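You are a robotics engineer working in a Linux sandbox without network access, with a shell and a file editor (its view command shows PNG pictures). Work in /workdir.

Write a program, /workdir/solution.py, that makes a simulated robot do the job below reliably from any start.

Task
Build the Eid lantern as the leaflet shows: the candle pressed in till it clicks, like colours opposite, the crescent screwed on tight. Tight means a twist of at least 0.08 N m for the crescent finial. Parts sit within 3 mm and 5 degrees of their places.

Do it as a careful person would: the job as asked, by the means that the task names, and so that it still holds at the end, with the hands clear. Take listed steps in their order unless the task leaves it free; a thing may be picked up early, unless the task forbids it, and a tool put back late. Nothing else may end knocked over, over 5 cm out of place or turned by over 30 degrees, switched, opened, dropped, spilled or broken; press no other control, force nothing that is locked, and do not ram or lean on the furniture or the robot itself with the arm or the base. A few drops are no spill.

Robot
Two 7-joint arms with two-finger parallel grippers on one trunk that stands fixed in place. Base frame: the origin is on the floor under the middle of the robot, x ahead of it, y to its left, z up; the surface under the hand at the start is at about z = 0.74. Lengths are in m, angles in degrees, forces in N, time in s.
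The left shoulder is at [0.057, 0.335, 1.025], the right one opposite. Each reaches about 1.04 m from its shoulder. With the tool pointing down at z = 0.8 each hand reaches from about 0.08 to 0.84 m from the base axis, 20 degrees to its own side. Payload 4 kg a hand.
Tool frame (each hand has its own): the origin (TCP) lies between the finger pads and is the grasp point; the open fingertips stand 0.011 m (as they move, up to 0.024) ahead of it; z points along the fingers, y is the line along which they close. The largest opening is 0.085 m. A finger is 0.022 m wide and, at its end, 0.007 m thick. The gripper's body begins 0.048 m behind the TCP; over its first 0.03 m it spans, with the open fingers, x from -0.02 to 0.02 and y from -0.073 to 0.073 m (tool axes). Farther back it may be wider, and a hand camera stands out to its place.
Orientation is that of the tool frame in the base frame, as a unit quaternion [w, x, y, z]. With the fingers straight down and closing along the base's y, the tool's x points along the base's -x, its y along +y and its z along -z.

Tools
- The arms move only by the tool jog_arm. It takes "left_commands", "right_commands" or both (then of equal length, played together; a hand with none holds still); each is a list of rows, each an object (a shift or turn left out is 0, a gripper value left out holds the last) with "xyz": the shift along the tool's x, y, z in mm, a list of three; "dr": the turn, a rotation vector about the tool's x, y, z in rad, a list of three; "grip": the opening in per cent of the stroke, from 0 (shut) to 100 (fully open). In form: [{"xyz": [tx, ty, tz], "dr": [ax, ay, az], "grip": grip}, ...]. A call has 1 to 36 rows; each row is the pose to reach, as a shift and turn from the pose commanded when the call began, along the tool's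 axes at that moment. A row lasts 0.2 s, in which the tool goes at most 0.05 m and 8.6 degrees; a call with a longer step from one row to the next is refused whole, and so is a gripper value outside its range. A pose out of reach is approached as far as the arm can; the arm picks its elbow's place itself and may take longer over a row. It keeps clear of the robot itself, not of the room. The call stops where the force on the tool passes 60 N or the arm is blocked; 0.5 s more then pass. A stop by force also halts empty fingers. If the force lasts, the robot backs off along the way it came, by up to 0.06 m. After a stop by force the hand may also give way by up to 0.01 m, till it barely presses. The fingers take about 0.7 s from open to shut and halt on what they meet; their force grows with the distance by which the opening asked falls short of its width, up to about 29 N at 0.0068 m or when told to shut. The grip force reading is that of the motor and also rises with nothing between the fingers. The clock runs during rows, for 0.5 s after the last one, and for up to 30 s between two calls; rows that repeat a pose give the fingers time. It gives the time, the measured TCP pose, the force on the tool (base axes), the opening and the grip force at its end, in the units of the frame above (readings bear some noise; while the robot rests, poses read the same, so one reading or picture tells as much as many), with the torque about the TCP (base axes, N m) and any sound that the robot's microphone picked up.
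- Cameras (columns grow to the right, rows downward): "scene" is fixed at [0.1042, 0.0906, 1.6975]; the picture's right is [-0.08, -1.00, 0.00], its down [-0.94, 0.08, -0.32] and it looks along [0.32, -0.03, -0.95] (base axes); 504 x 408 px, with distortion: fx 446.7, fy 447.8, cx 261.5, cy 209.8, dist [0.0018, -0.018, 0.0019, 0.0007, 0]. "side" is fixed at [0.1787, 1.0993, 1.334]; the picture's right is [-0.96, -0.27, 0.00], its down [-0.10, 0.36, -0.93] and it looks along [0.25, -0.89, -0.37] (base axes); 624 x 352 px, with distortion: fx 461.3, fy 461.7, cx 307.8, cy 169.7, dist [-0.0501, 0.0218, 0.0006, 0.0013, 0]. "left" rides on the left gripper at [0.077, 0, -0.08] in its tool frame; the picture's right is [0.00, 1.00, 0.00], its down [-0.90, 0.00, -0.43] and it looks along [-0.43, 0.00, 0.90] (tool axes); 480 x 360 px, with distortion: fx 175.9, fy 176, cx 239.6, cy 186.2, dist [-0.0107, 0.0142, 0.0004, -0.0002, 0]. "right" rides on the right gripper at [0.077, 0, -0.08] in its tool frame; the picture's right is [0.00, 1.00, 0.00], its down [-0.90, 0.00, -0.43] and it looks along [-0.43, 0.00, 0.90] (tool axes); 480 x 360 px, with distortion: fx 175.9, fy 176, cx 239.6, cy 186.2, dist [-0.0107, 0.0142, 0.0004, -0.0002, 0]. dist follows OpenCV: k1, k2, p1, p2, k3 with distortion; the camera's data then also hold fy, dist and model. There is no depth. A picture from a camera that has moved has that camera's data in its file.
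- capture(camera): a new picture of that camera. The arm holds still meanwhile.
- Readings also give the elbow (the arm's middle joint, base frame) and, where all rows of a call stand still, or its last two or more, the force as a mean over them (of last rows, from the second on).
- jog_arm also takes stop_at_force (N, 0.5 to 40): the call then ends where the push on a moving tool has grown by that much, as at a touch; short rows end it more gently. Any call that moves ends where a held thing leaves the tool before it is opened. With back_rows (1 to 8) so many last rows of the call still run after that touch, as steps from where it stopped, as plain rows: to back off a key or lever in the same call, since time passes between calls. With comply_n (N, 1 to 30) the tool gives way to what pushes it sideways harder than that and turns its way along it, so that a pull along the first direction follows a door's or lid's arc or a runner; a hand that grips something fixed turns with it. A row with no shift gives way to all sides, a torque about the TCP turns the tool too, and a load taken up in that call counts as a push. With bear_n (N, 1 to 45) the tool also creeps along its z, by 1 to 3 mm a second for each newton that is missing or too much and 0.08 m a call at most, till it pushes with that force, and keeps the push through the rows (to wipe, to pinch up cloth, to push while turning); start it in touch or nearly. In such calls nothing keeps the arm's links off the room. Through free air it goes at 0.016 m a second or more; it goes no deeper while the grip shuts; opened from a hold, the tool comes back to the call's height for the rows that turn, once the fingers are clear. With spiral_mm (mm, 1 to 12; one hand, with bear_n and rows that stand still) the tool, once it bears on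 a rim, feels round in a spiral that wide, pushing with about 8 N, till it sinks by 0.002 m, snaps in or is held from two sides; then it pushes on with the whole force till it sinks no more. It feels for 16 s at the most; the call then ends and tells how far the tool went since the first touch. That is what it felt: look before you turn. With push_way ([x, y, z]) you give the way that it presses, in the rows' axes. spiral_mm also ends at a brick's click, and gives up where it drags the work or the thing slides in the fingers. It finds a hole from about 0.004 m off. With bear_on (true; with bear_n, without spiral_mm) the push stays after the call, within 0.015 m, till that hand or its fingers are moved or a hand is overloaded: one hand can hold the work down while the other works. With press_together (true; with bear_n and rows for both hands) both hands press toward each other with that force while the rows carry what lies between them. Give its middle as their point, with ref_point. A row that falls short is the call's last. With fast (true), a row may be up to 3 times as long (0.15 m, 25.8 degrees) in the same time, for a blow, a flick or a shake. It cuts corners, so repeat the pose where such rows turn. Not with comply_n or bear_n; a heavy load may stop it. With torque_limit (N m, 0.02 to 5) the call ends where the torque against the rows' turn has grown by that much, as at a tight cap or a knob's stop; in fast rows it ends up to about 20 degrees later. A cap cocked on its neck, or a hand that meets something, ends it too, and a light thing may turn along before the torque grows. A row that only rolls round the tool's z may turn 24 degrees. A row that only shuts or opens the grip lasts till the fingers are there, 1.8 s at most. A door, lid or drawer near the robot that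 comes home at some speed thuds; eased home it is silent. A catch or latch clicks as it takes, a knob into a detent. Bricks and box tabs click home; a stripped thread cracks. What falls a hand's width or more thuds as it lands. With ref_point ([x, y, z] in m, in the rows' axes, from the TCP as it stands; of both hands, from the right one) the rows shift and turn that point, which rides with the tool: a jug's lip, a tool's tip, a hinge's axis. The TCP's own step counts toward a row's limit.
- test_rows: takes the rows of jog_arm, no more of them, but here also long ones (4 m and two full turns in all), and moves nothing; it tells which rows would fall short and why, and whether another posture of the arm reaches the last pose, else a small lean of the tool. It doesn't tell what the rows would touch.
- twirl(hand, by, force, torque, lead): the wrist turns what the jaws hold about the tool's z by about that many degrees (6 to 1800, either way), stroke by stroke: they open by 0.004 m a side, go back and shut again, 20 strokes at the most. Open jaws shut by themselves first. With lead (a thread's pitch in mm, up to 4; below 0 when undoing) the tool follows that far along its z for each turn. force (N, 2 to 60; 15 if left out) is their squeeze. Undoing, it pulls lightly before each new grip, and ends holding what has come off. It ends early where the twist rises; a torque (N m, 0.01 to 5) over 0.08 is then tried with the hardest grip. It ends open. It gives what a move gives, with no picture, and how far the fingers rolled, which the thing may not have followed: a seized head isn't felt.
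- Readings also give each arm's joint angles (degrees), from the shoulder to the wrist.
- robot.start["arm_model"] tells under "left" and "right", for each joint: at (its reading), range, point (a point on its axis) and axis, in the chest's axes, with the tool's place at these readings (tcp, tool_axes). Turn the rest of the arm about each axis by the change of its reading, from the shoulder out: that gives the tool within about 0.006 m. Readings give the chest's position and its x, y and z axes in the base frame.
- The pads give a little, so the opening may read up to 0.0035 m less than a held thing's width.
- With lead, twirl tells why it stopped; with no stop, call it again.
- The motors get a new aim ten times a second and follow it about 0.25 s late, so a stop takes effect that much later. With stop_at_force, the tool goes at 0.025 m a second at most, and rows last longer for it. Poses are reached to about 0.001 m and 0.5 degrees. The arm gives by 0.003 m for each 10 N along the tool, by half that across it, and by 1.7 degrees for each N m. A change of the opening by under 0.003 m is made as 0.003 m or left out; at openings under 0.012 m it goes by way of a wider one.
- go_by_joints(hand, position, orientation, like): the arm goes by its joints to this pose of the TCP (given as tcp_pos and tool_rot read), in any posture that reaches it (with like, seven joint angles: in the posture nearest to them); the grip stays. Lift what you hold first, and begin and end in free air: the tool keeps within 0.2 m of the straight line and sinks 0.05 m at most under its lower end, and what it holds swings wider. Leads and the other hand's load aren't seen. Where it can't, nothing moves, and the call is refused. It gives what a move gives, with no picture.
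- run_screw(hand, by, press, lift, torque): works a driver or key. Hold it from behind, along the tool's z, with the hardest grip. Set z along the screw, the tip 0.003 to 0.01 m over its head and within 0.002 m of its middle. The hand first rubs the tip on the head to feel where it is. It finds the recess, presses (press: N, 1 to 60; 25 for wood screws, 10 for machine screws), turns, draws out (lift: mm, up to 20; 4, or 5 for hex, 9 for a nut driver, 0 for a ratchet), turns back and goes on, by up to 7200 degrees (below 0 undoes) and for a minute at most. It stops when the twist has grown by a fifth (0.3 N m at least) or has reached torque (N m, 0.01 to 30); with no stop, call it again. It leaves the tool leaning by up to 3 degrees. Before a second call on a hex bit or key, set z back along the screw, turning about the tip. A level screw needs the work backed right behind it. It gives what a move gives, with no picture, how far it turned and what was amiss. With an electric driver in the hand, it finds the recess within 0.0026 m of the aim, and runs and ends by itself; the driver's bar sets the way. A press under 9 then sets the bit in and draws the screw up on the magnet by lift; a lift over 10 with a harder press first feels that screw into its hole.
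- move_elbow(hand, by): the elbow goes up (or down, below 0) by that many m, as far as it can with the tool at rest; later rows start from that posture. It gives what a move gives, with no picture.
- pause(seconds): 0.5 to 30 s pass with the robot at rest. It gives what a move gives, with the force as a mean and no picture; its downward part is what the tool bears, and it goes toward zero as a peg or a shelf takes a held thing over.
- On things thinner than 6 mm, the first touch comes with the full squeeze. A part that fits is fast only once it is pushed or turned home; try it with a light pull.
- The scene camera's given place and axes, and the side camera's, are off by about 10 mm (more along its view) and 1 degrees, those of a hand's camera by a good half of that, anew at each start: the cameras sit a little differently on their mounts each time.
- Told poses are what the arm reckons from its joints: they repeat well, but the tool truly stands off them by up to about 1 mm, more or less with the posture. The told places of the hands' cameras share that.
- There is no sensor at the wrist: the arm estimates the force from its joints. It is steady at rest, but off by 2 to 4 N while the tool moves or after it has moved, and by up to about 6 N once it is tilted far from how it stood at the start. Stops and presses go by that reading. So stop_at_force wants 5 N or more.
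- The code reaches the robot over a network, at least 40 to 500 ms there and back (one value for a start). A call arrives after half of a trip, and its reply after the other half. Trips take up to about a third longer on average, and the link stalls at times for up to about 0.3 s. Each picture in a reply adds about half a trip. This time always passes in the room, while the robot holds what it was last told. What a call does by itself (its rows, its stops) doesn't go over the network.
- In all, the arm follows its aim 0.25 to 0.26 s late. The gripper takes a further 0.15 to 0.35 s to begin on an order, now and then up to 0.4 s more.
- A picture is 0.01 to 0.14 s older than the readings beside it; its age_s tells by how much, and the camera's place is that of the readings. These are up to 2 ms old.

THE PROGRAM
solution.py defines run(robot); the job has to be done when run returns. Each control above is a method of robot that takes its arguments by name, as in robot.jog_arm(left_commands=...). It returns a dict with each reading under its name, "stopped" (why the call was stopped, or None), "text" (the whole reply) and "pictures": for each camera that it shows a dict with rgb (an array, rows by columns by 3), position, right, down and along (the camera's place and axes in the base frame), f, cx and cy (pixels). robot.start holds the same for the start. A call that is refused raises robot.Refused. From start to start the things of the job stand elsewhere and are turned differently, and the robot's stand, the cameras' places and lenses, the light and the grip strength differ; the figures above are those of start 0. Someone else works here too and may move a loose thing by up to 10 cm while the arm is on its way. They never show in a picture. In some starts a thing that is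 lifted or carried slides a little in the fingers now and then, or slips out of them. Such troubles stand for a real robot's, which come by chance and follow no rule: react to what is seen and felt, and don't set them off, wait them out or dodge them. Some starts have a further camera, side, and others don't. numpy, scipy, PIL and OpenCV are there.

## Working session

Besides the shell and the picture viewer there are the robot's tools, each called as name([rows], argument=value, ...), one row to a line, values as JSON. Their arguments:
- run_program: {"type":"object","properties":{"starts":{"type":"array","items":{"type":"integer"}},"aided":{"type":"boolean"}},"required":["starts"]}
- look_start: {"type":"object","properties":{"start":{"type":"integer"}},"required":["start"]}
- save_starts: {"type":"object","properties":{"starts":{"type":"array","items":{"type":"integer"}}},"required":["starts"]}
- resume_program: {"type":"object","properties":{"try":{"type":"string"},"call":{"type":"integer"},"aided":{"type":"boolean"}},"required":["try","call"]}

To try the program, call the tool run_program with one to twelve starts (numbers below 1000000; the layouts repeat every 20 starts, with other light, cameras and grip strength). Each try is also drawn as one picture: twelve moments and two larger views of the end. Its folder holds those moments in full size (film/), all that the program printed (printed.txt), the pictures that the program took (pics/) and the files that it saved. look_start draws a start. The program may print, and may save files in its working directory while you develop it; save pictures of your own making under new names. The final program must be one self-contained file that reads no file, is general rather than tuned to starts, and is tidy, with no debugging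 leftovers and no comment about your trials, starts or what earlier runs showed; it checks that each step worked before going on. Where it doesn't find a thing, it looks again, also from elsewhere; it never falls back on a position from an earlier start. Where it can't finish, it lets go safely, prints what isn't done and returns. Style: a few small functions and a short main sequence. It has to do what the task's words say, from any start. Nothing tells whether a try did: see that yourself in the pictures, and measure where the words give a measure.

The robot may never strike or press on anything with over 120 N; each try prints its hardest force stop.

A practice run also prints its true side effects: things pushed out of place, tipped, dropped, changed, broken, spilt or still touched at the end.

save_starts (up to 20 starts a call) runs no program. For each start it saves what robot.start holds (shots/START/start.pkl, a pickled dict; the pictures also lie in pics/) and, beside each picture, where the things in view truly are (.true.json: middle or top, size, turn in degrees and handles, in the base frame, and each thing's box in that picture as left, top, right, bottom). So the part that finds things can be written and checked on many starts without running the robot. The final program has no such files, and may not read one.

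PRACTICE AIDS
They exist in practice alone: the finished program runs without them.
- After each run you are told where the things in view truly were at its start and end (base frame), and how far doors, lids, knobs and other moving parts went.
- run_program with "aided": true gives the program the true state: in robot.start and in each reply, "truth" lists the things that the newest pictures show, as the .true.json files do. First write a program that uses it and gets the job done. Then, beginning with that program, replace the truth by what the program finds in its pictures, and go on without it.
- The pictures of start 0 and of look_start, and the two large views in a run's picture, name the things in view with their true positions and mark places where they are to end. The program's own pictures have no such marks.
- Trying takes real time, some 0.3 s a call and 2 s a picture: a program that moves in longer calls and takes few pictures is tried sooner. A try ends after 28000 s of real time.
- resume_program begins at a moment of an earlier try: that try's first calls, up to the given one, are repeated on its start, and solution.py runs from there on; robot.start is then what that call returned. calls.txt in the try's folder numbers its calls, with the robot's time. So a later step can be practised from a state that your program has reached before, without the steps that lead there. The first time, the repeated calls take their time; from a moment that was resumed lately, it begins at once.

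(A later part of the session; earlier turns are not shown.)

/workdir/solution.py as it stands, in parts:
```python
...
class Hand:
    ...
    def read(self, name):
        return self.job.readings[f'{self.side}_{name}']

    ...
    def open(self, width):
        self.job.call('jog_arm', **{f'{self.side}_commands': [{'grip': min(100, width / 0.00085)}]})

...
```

```bash
cd /workdir && sed -n 860,1320p solution.py
```

```text
    else:
        found = loose_poses(job, part, views)
    if part.mishandled or max(score for _, score in found) < part.sure + 0.1:
        nearby = frame(*middle) @ box(180, 180, -80, 80)[0]
        found += [(pose, score - 0.06) for pose, score in tumble(part, job.untwinned(views, part), nearby)]
    return max(found, key=lambda f: f[1])


def inspect(job, part):
    """Updates the part's pose from close by; gives the views if they show it where it was last seen."""
    views, before, score = look_round(job, part), part.middle(), 0
    if views:
        views, part.glimpses = [*views, *part.glimpses], ()
        part.pose, score = measure(job, part, views)
    moved = np.linalg.norm(part.middle() - before) > 0.02
    if score < part.sure:
        part.pose = part.pose if moved and score > 0.1 and not part.blanks else None
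        part.blanks += (before,)
    elif not moved:
        part.blanks, part.whereabouts = (), part.middle()[:2]
        return views
    return []


def locate(job, part):
    """Finds and measures the part, wherever it has got to; gives two close views of it."""
    for k in range(8):
        if part.pose is None:
            survey(job, [part], (*part.whereabouts, 0.16, 0.16) if len(part.whereabouts) and k < 3 else BENCH)
        if part.pose is not None and (views := inspect(job, part)):
            return views
    raise Stuck(f'the {part.name} is not to be found')


def check_neighbours(job, part, views):
    """Measures anew the parts round a fallen one that no longer show where they were."""
    for other in job.others(part):
        if aside(other.pose, job.base) > 0.065 and np.linalg.norm(other.middle() - part.middle()) < 0.16:
            sights = [job.screened(view, other) for view in views]
            score = refine(other.shape, sights, other.pose, play(other.pose) / 6)[1]
            if score < other.sure + 0.05:
                before, other.mishandled = other.pose, True
                inspect(job, other)
                other.pose = before if other.pose is None else other.pose


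# ---------------------------------------------------------------- handling the parts

PROBES = np.vstack([(0, 0), arc(0.002, end=300, count=6), (0, 0), arc(0.0035, start=30, end=330, count=6)])


def ease(hand, part, pose, opening, *obstacles):
    """The room that the hand has at a pose and behind it, counting in the arm's reach; below 0 if it has none."""
    way = np.array([backed(pose, by) for by in (0, 0.03, 0.06, 0.1)])
    room = min(hand.comfort(way[0]), hand.comfort(way[2]), 0.015)
    if room > 0:
        bulk = way[:, None] @ hand_boxes(opening)
        room = min(room, 5 * gap(bulk[0], GROUND), gap(bulk, np.vstack([hand.job.things(part), KEEP_OUT, *obstacles])))
    return room


def effort(hand, pose):
    """What speaks against a pose, on the scale of a clearance: its lean, the wrist's turn, reaching across."""
    turn = abs(hand.numbers(pose)[3] - 130 * hand.sign)
    return 1e-4 * min(lean(pose), 25) + 1e-5 * turn - 0.004 * hand.sign * pose[1, 3]


def plans(hands, part, holds, targets):
    """Hands, grips, widths and targets with which the part can be moved; roomy and narrow grips first."""
    holds = [(pose, grip, width) for grip, width in holds if lean(pose := part.pose @ grip) < 55
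             and all(distance(pose, snag) > 0.01 for snag in part.snags[-3:])]
    found = []
    for hand in hands:
        picks = [(ease(hand, part, pose, width + ROOM, *hand.helper()),
                  effort(hand, pose) + 0.01 * (width > part.grips[0][1]), grip, width) for pose, grip, width in holds]
        for room, cost, grip, width in sorted(picks, key=lambda pick: pick[1] - pick[0] + (pick[0] <= 0))[:6]:
            for target in targets if room > 0 else []:
                end = target @ grip
                if lean(end) < 75 and (least := min(room, ease(hand, part, end, width + ROOM))) > 0:
                    found.append((cost + effort(hand, end) - least, hand, grip, width, target))
    return [plan[1:] for plan in sorted(found, key=lambda plan: plan[0])]


def centre(hand, part):
    """Looks whether the part is between the open fingers, and centres them on it."""
    view, before = hand.look(part), part.pose
    seen, score = refine(part.shape, [view], before, play(before) / 8)
    if score < 0.25 or distance(seen, before) > (0.003 if score < 0.4 else 0.007 if lean(seen) < 20 else 0.0045):
        part.glimpses = (view,) if score > 0.25 else ()
        raise Missed(f'the {part.name} has moved')
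    part.pose = seen
    if aside(seen, before) > 0.0025:
        hand.feel(frame(*(seen - before)[:2, 3]) @ hand.pose(), 8)


def pick(hand, part, grip, width):
    """Grips the part, once a last look has shown that it is still there."""
    pose = part.pose @ grip
    hand.travel(backed(pose, 0.06))
    hand.open(width + ROOM)
    if hand.feel(pose, 8)['stopped']:
        part.snags += (pose,)
        raise Missed(f'something is in the way of the {part.name}')
    if part.marks is not None and not hand.other().part:
        centre(hand, part)
    hand.part, hand.held, hand.width, hand.home = part, inverse(grip), width, part.pose
    hand.held[[0, 2], 3] = (inverse(hand.pose()) @ part.pose)[[0, 2], 3]
    hand.open(0)
    if not hand.holds():
        part.snags += (pose,)
        raise Missed(f'the fingers missed the {part.name}')
    if hand.other().part:
        hand.home = hand.other().home
        let_go(hand.other())
        hand.other().go(hand.other().pose() @ frame(z=0.08))
        hand.other().park()


def check_hold(hand):
    """Sees whether the part is still in the fingers and how it sits there; gives the view and the match."""
    part, view, pose = hand.part, hand.look(hand.part), hand.pose() @ hand.held
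    if not hand.holds():
        raise Missed(f'the {part.name} has slipped out')
    view.screens, spread = view.screens[:10], np.r_[0.7 * (abs(hand.held[1, :3]) > 0.7), 0, 0, 0]
    if part.marks is None:
        pose, score = refine(FRAME, [view], pose, spread, (3, 2, 2))
    else:
        slides = np.array([pose @ frame(z=-by) for by in np.arange(-0.008, 0.02, 0.0005)])
        slid = best(view.bare(part.marks, pose), [view], slides, 0, 1)[0]
        if part.shape is ROOF:
            spread = (1.5, 1.5, 1, 1, 0, 0)
        elif part.shape is FINIAL and distance(slid, pose) < 0.0025:
            slid, spread = pose, (1.5, 1.5, 0, 1, 0, 0)
        pose = refine(part.shape, [view], slid, spread, (3, 2, 2))[0]
        score = view.match(part.marks, pose)
    if score > 0.25:
        hand.held = inverse(hand.pose()) @ pose
    part.pose = hand.pose() @ hand.held
    return view, score


def lower(hand, target, height, force, step=0.02):
    """Lowers the held part, without turning it, to a height over the target or until it meets the force."""
    shift = (raised(target, height) - hand.pose() @ hand.held)[:3, 3]
    reply = hand.feel(frame(*shift) @ hand.pose(), force, step)
    return reply


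def sight_base(job, view):
    """Measures the base anew, by its posts too once they stand, or by the roof once that hides it."""
    part, view = job.busy.part, job.screened(view, job.roof)
    shape, pose = (ROOF, job.roof.pose) if part is job.finial else (POSTED if part in job.panes else PLINTH, job.base)
    seen, score = refine(shape, [view], pose, (0.5, 0.5, 0, 0.3, 0, 0), (3, 2, 2))
    if score > 0.3:
        shift = seen @ inverse(pose)
        job.base = shift @ job.base
        for other in job.others(part):
            if aside(other.pose, job.base) < 0.065:
                other.pose = shift @ other.pose


def enter(hand, target, depth):
    """Brings the held part past the rim over a place in the jig, feeling round for it; gives that place as now seen."""
    job, place, rim = hand.job, inverse(hand.job.base) @ target, depth
    if depth < 0.05 and aside(hand.pose() @ hand.held, target) < 0.004 and hand.above(target) < rim - 0.002:
        return target
    hand.travel(raised(target @ inverse(hand.held), depth + 0.025))
    view, _ = check_hold(hand)
    if hand.part is job.roof:
        hand.go(raised(target @ inverse(hand.held), depth + 0.025))
    elif np.linalg.norm(place[:2, 3]) < 0.1:
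        sight_base(job, view)
    target, clear = job.base @ place, depth + 0.004
    for x, y in PROBES:
        aim = frame(x, y) @ target
        if not lower(hand, aim, clear, 6)['stopped']:
            lower(hand, aim, depth - 0.005, 6, 0.001)
        if not hand.holds():
            break
        if hand.above(target) < rim - 0.002:
            return target
        rim, clear = np.clip(hand.above(target), rim, depth + 0.002), hand.above(target) + 0.004
    raise Missed(f'the {hand.part.name} does not go in')


def insert(hand, target):
    """Presses the held part into its seat; tells whether it was felt to go home."""
    part, target = hand.part, enter(hand, target, hand.part.depth)
    for force in (part.push, part.push + 5, part.push + 10):
        if hand.above(target) > 0.02:
            lower(hand, target, 0.01, force)
        clicked = 'snap' in lower(hand, target, -0.001 * force, force, 0.002)['text']
        if hand.above(target) > 0.002:
            check_hold(hand)
        if hand.holds() and hand.above(target) < 0.002 and (clicked or part is not hand.job.candle):
            return True
    return False


def set_down(hand, target):
    lower(hand, enter(hand, target, 0.016), -0.005, 6, 0.002)


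def let_go(hand):
    part, pose = hand.part, hand.pose() @ hand.held
    if hand.holds():
        part.pose = pose
    elif aside(pose, part.pose) > 0.04:
        part.pose = None
    part.whereabouts = hand.pose()[:2, 3]
    hand.open(hand.width + ROOM)
    hand.part = None


def put_back(hand):
    """Frees the hand after a mishap: what it still holds goes back, or else onto free ground, or else straight down."""
    part, grip = hand.part, inverse(hand.held)
    if hand.holds():
        places = [hand.home, *free_ground(hand.job, part, frame(z=-bottom(part.boxes).min()), [(grip, hand.width)])]
        for place in [place for place in places if ease(hand, part, place @ grip, hand.width + ROOM) > 0][:2]:
            with suppress(Missed):
                set_down(hand, place)
                break
        else:
            hand.feel(raised(hand.pose(), -0.25 * hand.holds()), 6)
    let_go(hand)


def take(hands, part, holds, targets):
    """Picks the part up in a way that can bring it to one of the targets; gives the hand and that target."""
    for hand, grip, width, target in plans(hands, part, holds, targets)[:12]:
        hand.job.make_way(hand)
        start, end = part.pose @ grip, target @ grip
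        clear = max(start[2, 3] + 0.06, end[2, 3] + part.depth + 0.025)
        way = [*hand.route(hand.pose(), backed(start, 0.06)), start]
        if not hand.other().part:
            way += [raised(start, clear - start[2, 3]), raised(end, clear - end[2, 3]), end]
        if hand.reaches(way):
            pick(hand, part, grip, width)
            return hand, target
    return None, None


def free_ground(job, part, rest, holds):
    """Ways to put the part down on the board with much room round it, and with room for one of these grips."""
    others = np.vstack([job.things(part), GROUND[2:]])
    places = [frame(*spot) for spot in spots(-0.12, 0, 0.03, 0.2, 0.04)]
    places.sort(key=lambda place: -min(gap(place @ part.boxes, others), 0.09) + 0.05 * abs(place[1, 3]))
    return [target for place in places[:4] for target in place @ turns(30) @ rest
            if any(lean(target @ grip) < 55 and ease(hand, part, target @ grip, width + ROOM) > 0.01
                   for hand in job.hands for grip, width in holds)]


def move_aside(job, part, holds, targets):
    """Sets the part down at one of the targets; gives the hand that did it, if one could."""
    hand, target = take(job.hands, part, holds, targets)
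    if hand:
        set_down(hand, target)
        let_go(hand)
    return hand


def stand_up(job, part):
    return move_aside(job, part, part.righting, free_ground(job, part, frame(), part.grips))


def hand_over(job, part, targets):
    """Picks up a part that has fallen over and passes it to the other hand; gives that hand and its target."""
    for hand in job.nearest_first(part):
        meeting = inverse(hand.origin) @ frame(0.38, 0.04 * hand.sign, 0.95, 90 - 90 * hand.sign, roll=45)
        if (meeting := take([hand], part, part.righting, meeting @ part.alike)[1]) is None:
            continue
        hand.travel(meeting @ inverse(hand.held))
        view, pose, clamped = hand.look(part), hand.pose() @ hand.held, abs(hand.held[1, :3]) > 0.7
        view.screens = view.screens[:10]
        seen, score = refine(part.shape, [view], pose, np.r_[np.where(clamped, 0.5, 3), 2 * clamped[::-1]])
        part.pose = seen if score > part.sure else pose
        crosswise = [(grip, width) for grip, width in part.grips if abs(grip[:3, 1] @ hand.held[1, :3]) < 0.5]
        taker, target = take([hand.other()], part, crosswise, targets)
        if not taker or check_hold(taker)[1] < 0.25:
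            raise Missed(f'the {part.name} cannot be handed over')
        return taker, target
    return None, None


def lay_out(job, part):
    """Lays the part on free ground, turned so that it can be righted from there."""
    targets = free_ground(job, part, part.rests[0][0], part.righting)
    if part in job.panes:
        slants = [(frame(roll=45), 0.037), (frame(roll=-45), 0.037), (frame(yaw=45), 0.027), (frame(yaw=-45), 0.027)]
        targets += [raised(target @ frame(z=0.051) @ slant @ frame(z=-0.051), rise)
                    for target in targets[::5] for slant, rise in slants]
    if hand := move_aside(job, part, part.shifting, [target @ turn for target in targets for turn in part.alike]):
        hand.go(hand.pose() @ frame(z=0.05))
    return hand


def ways_out(job, part):
    """Level directions and lengths by which the part can slide to more room, the best first."""
    bulk, walls = part.pose @ part.boxes, np.vstack([job.things(part), KEEP_OUT, GROUND[2:]])
    others = np.vstack([walls, GROUND[:2]])
    tightest, found = min(gap(bulk, others), 0) - 0.002, []
    def free(shift):
        safe = unit(shift)[0] > 0.5 or (part.middle() + shift)[0] > BRINK + 0.07
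        return safe and gap(frame(*shift) @ bulk, others) > tightest
    for way in turns(20)[:, :3, 0]:
        lengths = list(itertools.takewhile(lambda by: free(by * way), np.arange(0.01, 0.11, 0.01)))
        merits = [min(gap(frame(*by * way) @ bulk, walls), 0.06) + 0.02 * by for by in lengths]
        if len(lengths) > 1:
            found.append((max(merits) + CHANCE.uniform(0, 0.02), way, max(lengths[np.argmax(merits)], 0.02)))
    return [way[1:] for way in sorted(found, key=lambda way: -way[0])]


def strokes(part, way, length):
    """Rows of poses in which the shut fingers skim the ground and push the part's middle this way."""
    bulk, fingers = part.pose @ part.boxes, hand_boxes(0)
    behind = part.middle() - way * (abs(way @ bulk[0, :3, :3]).sum() + 0.018)
    leans = [(0, 0), (0, 20), (0, -20), (-20, 0), (20, 0)]
    for (pitch, roll), level, yaw in itertools.product(leans, (TABLE, BOARD, RACK, FLOOR), range(0, 360, 30)):
        start = frame(*behind, yaw + np.degrees(np.arctan2(way[1], way[0])), pitch, roll) @ frame(z=fingertip(0))
        start = raised(start, level + 0.0008 - bottom(start @ fingers).min())
        stroke = np.array([frame(*by * way) @ start for by in np.linspace(0, length + 0.018, 6)])
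        if gap(stroke[:, None] @ fingers[[0, 3]], bulk) < -0.001 and gap(stroke[:, None] @ fingers[[0, 3]], GROUND) > 0:
            yield stroke


def shove(job, part):
    """Pushes a part that no grip can reach toward more room."""
    for way, length in ways_out(job, part):
        for stroke, hand in itertools.product(strokes(part, way, length), job.nearest_first(part)):
            if all(ease(hand, part, pose, 0) > 0.003 for pose in stroke):
                job.make_way(hand)
                if hand.reaches([*hand.route(hand.pose(), backed(stroke[0], 0.06)), *stroke[::5]]):
                    hand.open(0)
                    hand.travel(backed(stroke[0], 0.06))
                    hand.feel(stroke[0], 6)
                    hand.feel(frame(*(stroke[-1] - stroke[0])[:3, 3]) @ hand.pose(), 8)
                    hand.go(frame(*-0.003 * way) @ backed(hand.pose(), 0.03))
                    part.pose = frame(*length * way) @ part.pose
                    return
    raise Missed(f'there is no way to move the {part.name}')


def screw(hand):
    """Turns the finial on its stud until the twist rises, and rises again at once on a new grip."""
    start, wrist, rolled, tight = hand.pose(), hand.read('joint angles')[6], 0, 0
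    for _ in range(9):
        reply = hand.job.call('twirl', hand=hand.side, by=720, force=15, torque=0.15, lead=1.0)
        turned = abs(reply.get('fingers rolled', 0))
        rolled += turned
        tight = tight + 1 if 'twist' in (reply['stopped'] or '') and (turned < 40 or not tight) else 0
        back = hand.sign * (hand.read('joint angles')[6] - wrist)
        hand.job.call('jog_arm', **hand.rows([hand.pose() @ frame(yaw=yaw) for yaw in np.linspace(0, back, 16)]))
        hand.go(raised(start, -min(rolled / 360000, 0.006)))
        if tight == 2:
            return
    raise Missed('the finial does not come tight')


def seated(job, part, seat, views):
    """Whether the part sits in its seat; a pane that has missed its grooves does not, and splays its posts."""
    if aside(part.pose, seat) > 0.004 or abs(part.pose - seat)[2, 3] > 0.0025 or lean(part.pose) > 5:
        return False
    beside = [post.pose for post in job.posts if part in job.panes and aside(post.pose, seat) < 0.05]
    return all(np.mean([view.match(PIN, pose, 0.002) for view in views]) > 0.3 for pose in beside)


def try_to_fit(job, part, seat):
    """One attempt to bring the part from where it is to its seat; tells whether it is known to be there."""
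    views = locate(job, part)
    if seated(job, part, job.base @ seat, views):
        return True
    if part.mishandled:
        check_neighbours(job, part, views)
    targets = job.base @ raised(seat, 0.006 * (part is job.finial)) @ part.alike
    small = part in (job.candle, job.finial)
    hand, target = take(job.hands, part, part.grips, targets)
    if not hand and not small:
        hand, target = hand_over(job, part, targets)
    if not hand:
        if not (small and stand_up(job, part) or lay_out(job, part)):
            shove(job, part)
        return False
    home = insert(hand, target)
    if part is job.finial:
        screw(hand)
    let_go(hand)
    part.pose = job.base @ seat @ max(part.alike, key=lambda turn: (job.base @ seat @ turn)[:3, 0] @ part.pose[:3, 0])
    return home and part not in (*job.panes, job.finial)


def fit(job, part, seat):
    for _ in range(20):
        try:
            if try_to_fit(job, part, seat):
                return
        except Missed as miss:
            part.mishandled = True
            for hand in sorted(job.hands, key=lambda hand: hand is not job.busy):
                if hand.part:
                    put_back(hand)
    raise Missed(f'the {part.name} could not be fitted')


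def get_bearings(job):
    """Finds the base, tunes both cameras on it and looks where the parts are."""
    for tries_left in (2, 1, 0):
        try:
            find_base(job)
            for hand in job.hands:
                tune(hand)
            sort_panes(job)
            return survey(job, [job.roof, job.candle, job.finial])
        except Missed:
            if not tries_left:
                raise


def run(robot):
    job, fitted = Job(robot), 0
    try:
        for hand in job.hands:
            hand.unwind()
        get_bearings(job)
        for part, seat in zip(job.parts, SEATS):
            fit(job, part, seat)
            fitted += 1
        print('The lantern is built.')
    except Stuck as miss:
        print(f'Giving up, as {miss}. Not fitted:', ', '.join(part.name for part in job.parts[fitted:]))
    with suppress(Missed):
        job.make_way(None)
```

```bash
cd /workdir && tail -c 200 src/b_shapes.py | cat -A | tail -5; cat dev/mk.py
```

```text
nd y."""$
    grid = np.mgrid[x - half_x:x + half_x:step, y - half_y:y + half_y:step].reshape(2, -1).T$
    return np.c_[grid, np.where((abs(grid - (-0.04, 0)) < (0.155, 0.34)).all(1), BOARD, TABLE)]$
$
$
import sys,re,glob
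s=''.join(open(f).read() for f in sorted(glob.glob('/workdir/src/[a-z]_*.py')))
if 'final' in sys.argv:
    s=re.sub(r'^ *note\(.*\n','',s,flags=re.M)
else: s+=open('/workdir/dev/dbg.py').read()
for extra in sys.argv[1:]:
    if extra.endswith('.py'): s+=open(extra).read()
open('/workdir/solution.py','w').write(s); compile(s,'s','exec'); print(len(s.split('\n')),'lines')
```

```bash
cd /workdir && python3 - <<'E'
s=open('src/b_shapes.py').read().rstrip('\n')+'\n'
open('src/b_shapes.py','w').write(s)
E
python3 dev/mk.py final && python3 - <<'E'
import re
s=open('/workdir/solution.py').read()
print(re.findall(r'.{20}\n\n\n\n.{20}',s,flags=re.S))
E
cp -r src src_043; cp solution.py sol_043.py
```

```text
1290 lines
[]
```

run_program(starts=[60,61,62], aided=false)

```text
start 60: the program ran to its end; ended at 768 s after 297 calls; force stops 0; side effects: none; picture: runs/042_start60/film.png
truly, at the start (base frame, m): corner post middle [0.472, 0.277, 0.812], turned -90.0 degrees; corner post middle [0.472, 0.212, 0.812], turned -90.0 degrees; corner post middle [0.542, 0.277, 0.812], turned -90.0 degrees; corner post middle [0.542, 0.212, 0.812], turned -90.0 degrees; red window pane middle [0.472, -0.163, 0.797], turned -90.0 degrees; blue window pane middle [0.472, -0.263, 0.797], turned -90.0 degrees; red window pane middle [0.542, -0.263, 0.797], turned -90.0 degrees; blue window pane middle [0.542, -0.163, 0.797], turned -90.0 degrees; lantern roof middle [0.336, 0.188, 0.778], turned 121.0 degrees; battery candle middle [0.364, 0.05, 0.764], turned 23.0 degrees; crescent finial middle [0.326, -0.139, 0.759], turned 94.0 degrees; lantern base middle [0.467, 0.007, 0.759], turned -90.0 degrees; lantern jig middle [0.427, 0.007, 0.751],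 turned -90.0 degrees; leaflet middle [0.77, -0.041, 0.873], turned -104.0 degrees
truly, at the end (base frame, m): corner post middle [0.508, 0.047, 0.816], turned -91.0 degrees; corner post middle [0.507, -0.035, 0.816], turned -90.0 degrees; corner post middle [0.426, 0.048, 0.816], turned -91.0 degrees; corner post middle [0.425, -0.034, 0.816], turned -91.0 degrees; red window pane middle [0.508, 0.006, 0.817], turned -91.0 degrees; blue window pane middle [0.466, -0.034, 0.817], turned 179.0 degrees; red window pane middle [0.426, 0.007, 0.817], turned -91.0 degrees; blue window pane middle [0.468, 0.048, 0.817], turned 179.0 degrees; lantern roof middle [0.467, 0.007, 0.902], turned 88.0 degrees; battery candle middle [0.467, 0.007, 0.785], turned 20.0 degrees; crescent finial middle [0.467, 0.007, 0.945], turned -123.0 degrees
The lantern is built.

start 61: the program ran to its end; ended at 838 s after 347 calls; force stops 0; side effects: none; picture: runs/042_start61/film.png
truly, at the start (base frame, m): corner post middle [0.422, 0.177, 0.812], turned -90.0 degrees; corner post middle [0.422, 0.112, 0.812], turned -90.0 degrees; corner post middle [0.492, 0.177, 0.812], turned -90.0 degrees; corner post middle [0.492, 0.112, 0.812], turned -90.0 degrees; red window pane middle [0.422, -0.263, 0.797], turned -90.0 degrees; blue window pane middle [0.422, -0.363, 0.797], turned -90.0 degrees; red window pane middle [0.492, -0.363, 0.797], turned -90.0 degrees; blue window pane middle [0.492, -0.263, 0.797], turned -90.0 degrees; lantern roof middle [0.281, 0.06, 0.778], turned 86.0 degrees; battery candle middle [0.26, -0.284, 0.764], turned -62.0 degrees; crescent finial middle [0.268, -0.149, 0.759], turned 16.0 degrees; lantern base middle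 [0.417, -0.093, 0.759], turned -90.0 degrees; lantern jig middle [0.377, -0.093, 0.751], turned -90.0 degrees; leaflet middle [0.698, -0.105, 0.873], turned -102.0 degrees
truly, at the end (base frame, m): corner post middle [0.458, -0.052, 0.816], turned -91.0 degrees; corner post middle [0.457, -0.134, 0.816], turned -90.0 degrees; corner post middle [0.376, -0.051, 0.816], turned -90.0 degrees; corner post middle [0.375, -0.133, 0.816], turned -90.0 degrees; red window pane middle [0.458, -0.093, 0.817], turned -91.0 degrees; blue window pane middle [0.417, -0.134, 0.817], turned 179.0 degrees; red window pane middle [0.376, -0.092, 0.817], turned -91.0 degrees; blue window pane middle [0.418, -0.052, 0.817], turned 179.0 degrees; lantern roof middle [0.417, -0.093, 0.902], turned 89.0 degrees; battery candle middle [0.417, -0.093, 0.785], turned -71.0 degrees; crescent finial middle [0.417, -0.093, 0.945], turned 119.0 degrees
The lantern is built.

start 62: the program ran to its end; ended at 752 s after 317 calls; force stops 0; side effects: none; picture: runs/042_start62/film.png
truly, at the start (base frame, m): corner post middle [0.472, 0.227, 0.812], turned -90.0 degrees; corner post middle [0.472, 0.162, 0.812], turned -90.0 degrees; corner post middle [0.542, 0.227, 0.812], turned -90.0 degrees; corner post middle [0.542, 0.162, 0.812], turned -90.0 degrees; red window pane middle [0.472, -0.213, 0.797], turned -90.0 degrees; blue window pane middle [0.472, -0.313, 0.797], turned -90.0 degrees; red window pane middle [0.542, -0.313, 0.797], turned -90.0 degrees; blue window pane middle [0.542, -0.213, 0.797], turned -90.0 degrees; lantern roof middle [0.293, 0.202, 0.778], turned -82.0 degrees; battery candle middle [0.306, -0.332, 0.764], turned 70.0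 degrees; crescent finial middle [0.339, 0.014, 0.759], turned 19.0 degrees; lantern base middle [0.467, -0.043, 0.759], turned -90.0 degrees; lantern jig middle [0.427, -0.043, 0.751], turned -90.0 degrees; leaflet middle [0.766, -0.025, 0.873], turned -105.0 degrees
truly, at the end (base frame, m): corner post middle [0.508, -0.002, 0.816], turned 180.0 degrees; corner post middle [0.507, -0.084, 0.816], turned -89.0 degrees; corner post middle [0.426, -0.002, 0.816], turned -90.0 degrees; corner post middle [0.425, -0.084, 0.816], turned -90.0 degrees; red window pane middle [0.508, -0.044, 0.817], turned -90.0 degrees; blue window pane middle [0.467, -0.084, 0.817], turned 180.0 degrees; red window pane middle [0.426, -0.043, 0.817], turned -90.0 degrees; blue window pane middle [0.467, -0.002, 0.817], turned 180.0 degrees; lantern roof middle [0.467, -0.043, 0.902], turned -90.0 degrees; battery candle middle [0.467, -0.043, 0.785], turned 68.0 degrees; crescent finial middle [0.467, -0.043, 0.945], turned -60.0 degrees
The lantern is built.
```

View /workdir/runs/042_start60/film.png

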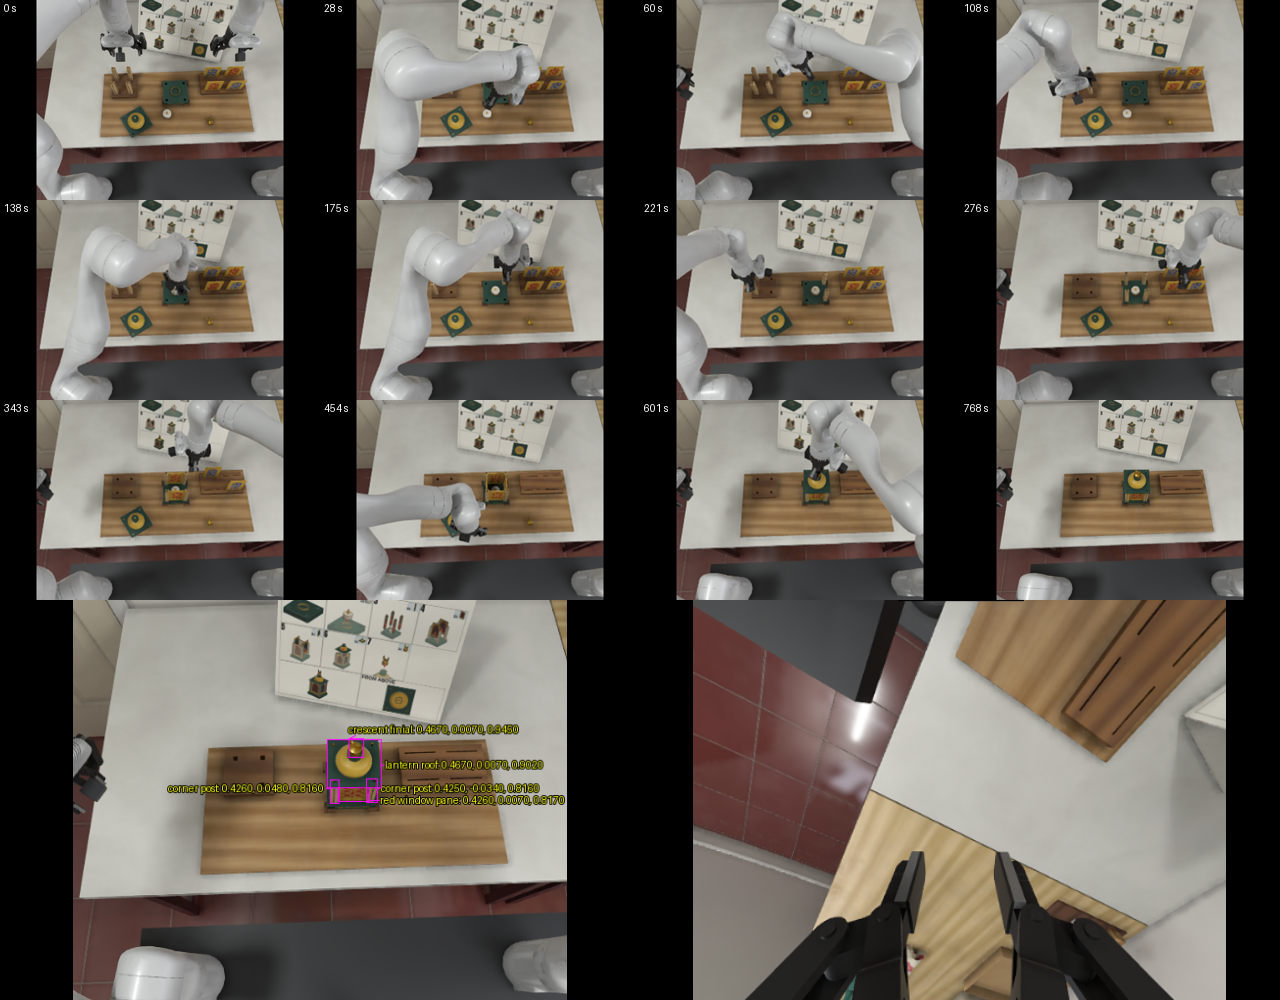

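```bash
cd /workdir; for s in 60 61 62; do echo == $s; grep -n -i "twirl" runs/042_start$s/calls.txt | cut -c1-400; done; head -5 runs/042_start60/calls.txt | cut -c1-300
```

```text
== 60
276:276 600.6 s twirl
279:279 657.4 s twirl
282:282 713.8 s twirl
285:285 732.6 s twirl
288:288 750.9 s twirl
== 61
326:326 669.8 s twirl
329:329 725.0 s twirl
332:332 780.5 s twirl
335:335 799.1 s twirl
338:338 816.3 s twirl
== 62
296:296 572.5 s twirl
299:299 636.8 s twirl
302:302 702.4 s twirl
305:305 720.0 s twirl
308:308 737.1 s twirl
1 3.3 s jog_arm
2 7.2 s go_by_joints
3 10.1 s jog_arm
4 14.2 s go_by_joints
5 18.1 s jog_arm
```

run_program(starts=[63,64,65,66,67,68,69], aided=false)

```text
start 63: the program ran to its end; ended at 722 s after 303 calls; force stops 0; side effects: none; picture: runs/043_start63/film.png
truly, at the start (base frame, m): corner post middle [0.522, 0.327, 0.812], turned -90.0 degrees; corner post middle [0.522, 0.262, 0.812], turned -90.0 degrees; corner post middle [0.592, 0.327, 0.812], turned -90.0 degrees; corner post middle [0.592, 0.262, 0.812], turned -90.0 degrees; red window pane middle [0.522, -0.113, 0.797], turned -90.0 degrees; blue window pane middle [0.522, -0.213, 0.797], turned -90.0 degrees; red window pane middle [0.592, -0.213, 0.797], turned -90.0 degrees; blue window pane middle [0.592, -0.113, 0.797], turned -90.0 degrees; lantern roof middle [0.396, 0.299, 0.778], turned -77.0 degrees; battery candle middle [0.459, -0.21, 0.764], turned 35.0 degrees; crescent finial middle [0.361, 0.135, 0.759], turned -106.0 degrees; lantern base middle [0.517, 0.057, 0.759], turned -90.0 degrees; lantern jig middle [0.477, 0.057, 0.751], turned -90.0 degrees; leaflet middle [0.799, -0.038, 0.873], turned -99.0 degrees
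truly, at the end (base frame, m): corner post middle [0.558, 0.097, 0.816], turned 180.0 degrees; corner post middle [0.557, 0.015, 0.816], turned -91.0 degrees; corner post middle [0.476, 0.099, 0.816], turned -91.0 degrees; corner post middle [0.475, 0.016, 0.816], turned -90.0 degrees; red window pane middle [0.558, 0.056, 0.817], turned -91.0 degrees; blue window pane middle [0.517, 0.016, 0.817], turned 180.0 degrees; red window pane middle [0.476, 0.057, 0.817], turned -91.0 degrees; blue window pane middle [0.518, 0.098, 0.817], turned 179.0 degrees; lantern roof middle [0.517, 0.057, 0.902], turned -91.0 degrees; battery candle middle [0.517, 0.057, 0.785], turned 55.0 degrees; crescent finial middle [0.517, 0.057, 0.945], turned -121.0 degrees
The lantern is built.

start 64: the program ran to its end; ended at 701 s after 295 calls; force stops 0; side effects: none; picture: runs/043_start64/film.png
truly, at the start (base frame, m): corner post middle [0.472, 0.327, 0.812], turned -90.0 degrees; corner post middle [0.472, 0.262, 0.812], turned -90.0 degrees; corner post middle [0.542, 0.327, 0.812], turned -90.0 degrees; corner post middle [0.542, 0.262, 0.812], turned -90.0 degrees; red window pane middle [0.472, -0.113, 0.797], turned -90.0 degrees; blue window pane middle [0.472, -0.213, 0.797], turned -90.0 degrees; red window pane middle [0.542, -0.213, 0.797], turned -90.0 degrees; blue window pane middle [0.542, -0.113, 0.797], turned -90.0 degrees; lantern roof middle [0.387, 0.293, 0.778], turned -96.0 degrees; battery candle middle [0.346, -0.24, 0.764], turned -22.0 degrees; crescent finial middle [0.328, -0.161, 0.759], turned 57.0 degrees; leaflet middle [0.769, 0.104, 0.873], turned -70.0 degrees; lantern base middle [0.467, 0.057, 0.759],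 turned -90.0 degrees; lantern jig middle [0.427, 0.057, 0.751], turned -90.0 degrees
truly, at the end (base frame, m): corner post middle [0.508, 0.098, 0.816], turned -89.0 degrees; corner post middle [0.507, 0.016, 0.816], turned -90.0 degrees; corner post middle [0.426, 0.098, 0.816], turned -91.0 degrees; corner post middle [0.425, 0.017, 0.816], turned -90.0 degrees; red window pane middle [0.508, 0.057, 0.817], turned -90.0 degrees; blue window pane middle [0.466, 0.016, 0.817], turned 179.0 degrees; red window pane middle [0.425, 0.058, 0.817], turned -91.0 degrees; blue window pane middle [0.467, 0.098, 0.817], turned 180.0 degrees; lantern roof middle [0.467, 0.058, 0.903], turned -90.0 degrees; battery candle middle [0.466, 0.057, 0.785], turned -35.0 degrees; crescent finial middle [0.467, 0.058, 0.945], turned -122.0 degrees
The lantern is built.

start 65: the program ran to its end; ended at 712 s after 307 calls; force stops 0; side effects: none; picture: runs/043_start65/film.png
truly, at the start (base frame, m): corner post middle [0.522, 0.177, 0.812], turned -90.0 degrees; corner post middle [0.522, 0.112, 0.812], turned -90.0 degrees; corner post middle [0.592, 0.177, 0.812], turned -90.0 degrees; corner post middle [0.592, 0.112, 0.812], turned -90.0 degrees; red window pane middle [0.522, -0.263, 0.797], turned -90.0 degrees; blue window pane middle [0.522, -0.363, 0.797], turned -90.0 degrees; red window pane middle [0.592, -0.363, 0.797], turned -90.0 degrees; blue window pane middle [0.592, -0.263, 0.797], turned -90.0 degrees; lantern roof middle [0.39, 0.083, 0.778], turned 89.0 degrees; battery candle middle [0.481, -0.273, 0.764], turned -134.0 degrees; crescent finial middle [0.348, -0.078, 0.759], turned -139.0 degrees; lantern base middle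 [0.517, -0.093, 0.759], turned -90.0 degrees; lantern jig middle [0.477, -0.093, 0.751], turned -90.0 degrees; leaflet middle [0.805, -0.122, 0.873], turned -85.0 degrees
truly, at the end (base frame, m): corner post middle [0.558, -0.052, 0.816], turned 180.0 degrees; corner post middle [0.557, -0.134, 0.816], turned -90.0 degrees; corner post middle [0.476, -0.051, 0.816], turned -90.0 degrees; corner post middle [0.475, -0.133, 0.816], turned -90.0 degrees; red window pane middle [0.558, -0.093, 0.817], turned -90.0 degrees; blue window pane middle [0.516, -0.134, 0.817], turned 180.0 degrees; red window pane middle [0.476, -0.093, 0.817], turned -90.0 degrees; blue window pane middle [0.517, -0.052, 0.817], turned 180.0 degrees; lantern roof middle [0.517, -0.093, 0.902], turned 90.0 degrees; battery candle middle [0.517, -0.093, 0.785], turned -90.0 degrees; crescent finial middle [0.517, -0.093, 0.945], turned -122.0 degrees
The lantern is built.

start 66: the program ran to its end; ended at 785 s after 328 calls; force stops 0; side effects: none; picture: runs/043_start66/film.png
truly, at the start (base frame, m): corner post middle [0.472, 0.277, 0.812], turned -90.0 degrees; corner post middle [0.472, 0.212, 0.812], turned -90.0 degrees; corner post middle [0.542, 0.277, 0.812], turned -90.0 degrees; corner post middle [0.542, 0.212, 0.812], turned -90.0 degrees; red window pane middle [0.472, -0.163, 0.797], turned -90.0 degrees; blue window pane middle [0.472, -0.263, 0.797], turned -90.0 degrees; red window pane middle [0.542, -0.263, 0.797], turned -90.0 degrees; blue window pane middle [0.542, -0.163, 0.797], turned -90.0 degrees; lantern roof middle [0.349, 0.177, 0.778], turned 150.0 degrees; battery candle middle [0.307, -0.278, 0.764], turned -137.0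 degrees; crescent finial middle [0.408, -0.084, 0.759], turned 19.0 degrees; lantern base middle [0.467, 0.007, 0.759], turned -90.0 degrees; lantern jig middle [0.427, 0.007, 0.751], turned -90.0 degrees; leaflet middle [0.743, -0.071, 0.873], turned -93.0 degrees
truly, at the end (base frame, m): corner post middle [0.508, 0.048, 0.816], turned -90.0 degrees; corner post middle [0.508, -0.034, 0.816], turned -90.0 degrees; corner post middle [0.426, 0.049, 0.816], turned -90.0 degrees; corner post middle [0.426, -0.033, 0.816], turned -90.0 degrees; red window pane middle [0.508, 0.007, 0.817], turned -90.0 degrees; blue window pane middle [0.467, -0.034, 0.817], turned 180.0 degrees; red window pane middle [0.426, 0.007, 0.817], turned -90.0 degrees; blue window pane middle [0.468, 0.048, 0.817], turned 179.0 degrees; lantern roof middle [0.467, 0.007, 0.902], turned -180.0 degrees; battery candle middle [0.467, 0.007, 0.785], turned -135.0 degrees; crescent finial middle [0.467, 0.007, 0.945], turned -60.0 degrees
The lantern is built.

start 67: the program ran to its end; ended at 789 s after 310 calls; force stops 0; side effects: none; picture: runs/043_start67/film.png
truly, at the start (base frame, m): corner post middle [0.572, 0.227, 0.812], turned -90.0 degrees; corner post middle [0.572, 0.162, 0.812], turned -90.0 degrees; corner post middle [0.642, 0.227, 0.812], turned -90.0 degrees; corner post middle [0.642, 0.162, 0.812], turned -90.0 degrees; red window pane middle [0.572, -0.213, 0.797], turned -90.0 degrees; blue window pane middle [0.572, -0.313, 0.797], turned -90.0 degrees; red window pane middle [0.642, -0.313, 0.797], turned -90.0 degrees; blue window pane middle [0.642, -0.213, 0.797], turned -90.0 degrees; lantern roof middle [0.398, 0.086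, 0.778], turned -96.0 degrees; battery candle middle [0.401, -0.255, 0.764], turned -68.0 degrees; crescent finial middle [0.498, -0.281, 0.759], turned 30.0 degrees; lantern jig middle [0.527, -0.043, 0.751], turned -90.0 degrees; lantern base middle [0.567, -0.043, 0.759], turned -90.0 degrees; leaflet middle [0.871, -0.148, 0.873], turned -76.0 degrees
truly, at the end (base frame, m): corner post middle [0.608, -0.002, 0.816], turned -90.0 degrees; corner post middle [0.607, -0.084, 0.816], turned -91.0 degrees; corner post middle [0.526, -0.001, 0.816], turned -90.0 degrees; corner post middle [0.525, -0.083, 0.816], turned -90.0 degrees; red window pane middle [0.608, -0.043, 0.817], turned -91.0 degrees; blue window pane middle [0.566, -0.084, 0.817], turned 179.0 degrees; red window pane middle [0.526, -0.042, 0.817], turned -91.0 degrees; blue window pane middle [0.568, -0.002, 0.817], turned 179.0 degrees; lantern roof middle [0.567, -0.042, 0.902], turned -91.0 degrees; battery candle middle [0.567, -0.043, 0.785], turned -72.0 degrees; crescent finial middle [0.567, -0.042, 0.945], turned -122.0 degrees
The lantern is built.

start 68: the program ran to its end; ended at 720 s after 300 calls; force stops 0; side effects: none; picture: runs/043_start68/film.png
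truly, at the start (base frame, m): corner post middle [0.422, 0.327, 0.812], turned -90.0 degrees; corner post middle [0.422, 0.262, 0.812], turned -90.0 degrees; corner post middle [0.492, 0.327, 0.812], turned -90.0 degrees; corner post middle [0.492, 0.262, 0.812], turned -90.0 degrees; red window pane middle [0.422, -0.113, 0.797], turned -90.0 degrees; blue window pane middle [0.422, -0.213, 0.797], turned -90.0 degrees; red window pane middle [0.492, -0.213, 0.797], turned -90.0 degrees; blue window pane middle [0.492, -0.113, 0.797], turned -90.0 degrees; lantern roof middle [0.288, 0.191, 0.778], turned 175.0 degrees; battery candle middle [0.274, -0.024, 0.764], turned 0.0 degrees; crescent finial middle [0.329, -0.233, 0.759], turned 34.0 degrees; leaflet middle [0.718, 0.02, 0.873], turned -79.0 degrees; lantern base middle [0.417, 0.057, 0.759], turned -90.0 degrees; lantern jig middle [0.377, 0.057, 0.751], turned -90.0 degrees
truly, at the end (base frame, m): corner post middle [0.458, 0.098, 0.816], turned 180.0 degrees; corner post middle [0.457, 0.016, 0.816], turned -91.0 degrees; corner post middle [0.376, 0.099, 0.816], turned -90.0 degrees; corner post middle [0.375, 0.017, 0.816], turned -90.0 degrees; red window pane middle [0.458, 0.056, 0.817], turned -91.0 degrees; blue window pane middle [0.416, 0.016, 0.817], turned 179.0 degrees; red window pane middle [0.376, 0.058, 0.817], turned -91.0 degrees; blue window pane middle [0.418, 0.098, 0.817], turned 179.0 degrees; lantern roof middle [0.417, 0.057, 0.902], turned 180.0 degrees; battery candle middle [0.417, 0.057, 0.785], turned -6.0 degrees; crescent finial middle [0.417, 0.057, 0.945], turned 59.0 degrees
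The lantern is built.

start 69: the program ran to its end; ended at 2241 s after 564 calls; force stops 0; side effects: none; picture: runs/043_start69/film.png
truly, at the start (base frame, m): corner post middle [0.522, 0.277, 0.812], turned -90.0 degrees; corner post middle [0.522, 0.212, 0.812], turned -90.0 degrees; corner post middle [0.592, 0.277, 0.812], turned -90.0 degrees; corner post middle [0.592, 0.212, 0.812], turned -90.0 degrees; red window pane middle [0.522, -0.163, 0.797], turned -90.0 degrees; blue window pane middle [0.522, -0.263, 0.797], turned -90.0 degrees; red window pane middle [0.592, -0.263, 0.797], turned -90.0 degrees; blue window pane middle [0.592, -0.163, 0.797], turned -90.0 degrees; lantern roof middle [0.365, 0.233, 0.778], turned 140.0 degrees; battery candle middle [0.456, -0.139, 0.764], turned -152.0 degrees; crescent finial middle [0.302, -0.181, 0.753], turned -37.0 degrees; lantern base middle [0.517, 0.007, 0.759], turned -90.0 degrees; lantern jig middle [0.477, 0.007, 0.751], turned -90.0 degrees
truly, at the end (base frame, m): corner post middle [0.557, 0.048, 0.816], turned 180.0 degrees; corner post middle [0.557, -0.035, 0.816], turned 0.0 degrees; corner post middle [0.474, 0.049, 0.816], turned -90.0 degrees; corner post middle [0.474, -0.033, 0.816], turned -90.0 degrees; red window pane middle [0.557, 0.007, 0.817], turned -90.0 degrees; blue window pane middle [0.515, -0.034, 0.817], turned 179.0 degrees; red window pane middle [0.474, 0.008, 0.817], turned -91.0 degrees; blue window pane middle [0.517, 0.048, 0.817], turned 179.0 degrees; lantern roof middle [0.51, 0.008, 0.908], turned 180.0 degrees; battery candle middle [0.516, 0.007, 0.785], turned -149.0 degrees; crescent finial middle [0.505, 0.008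, 0.954], turned 107.0 degrees
Giving up, as the finial is not to be found. Not fitted: finial
```

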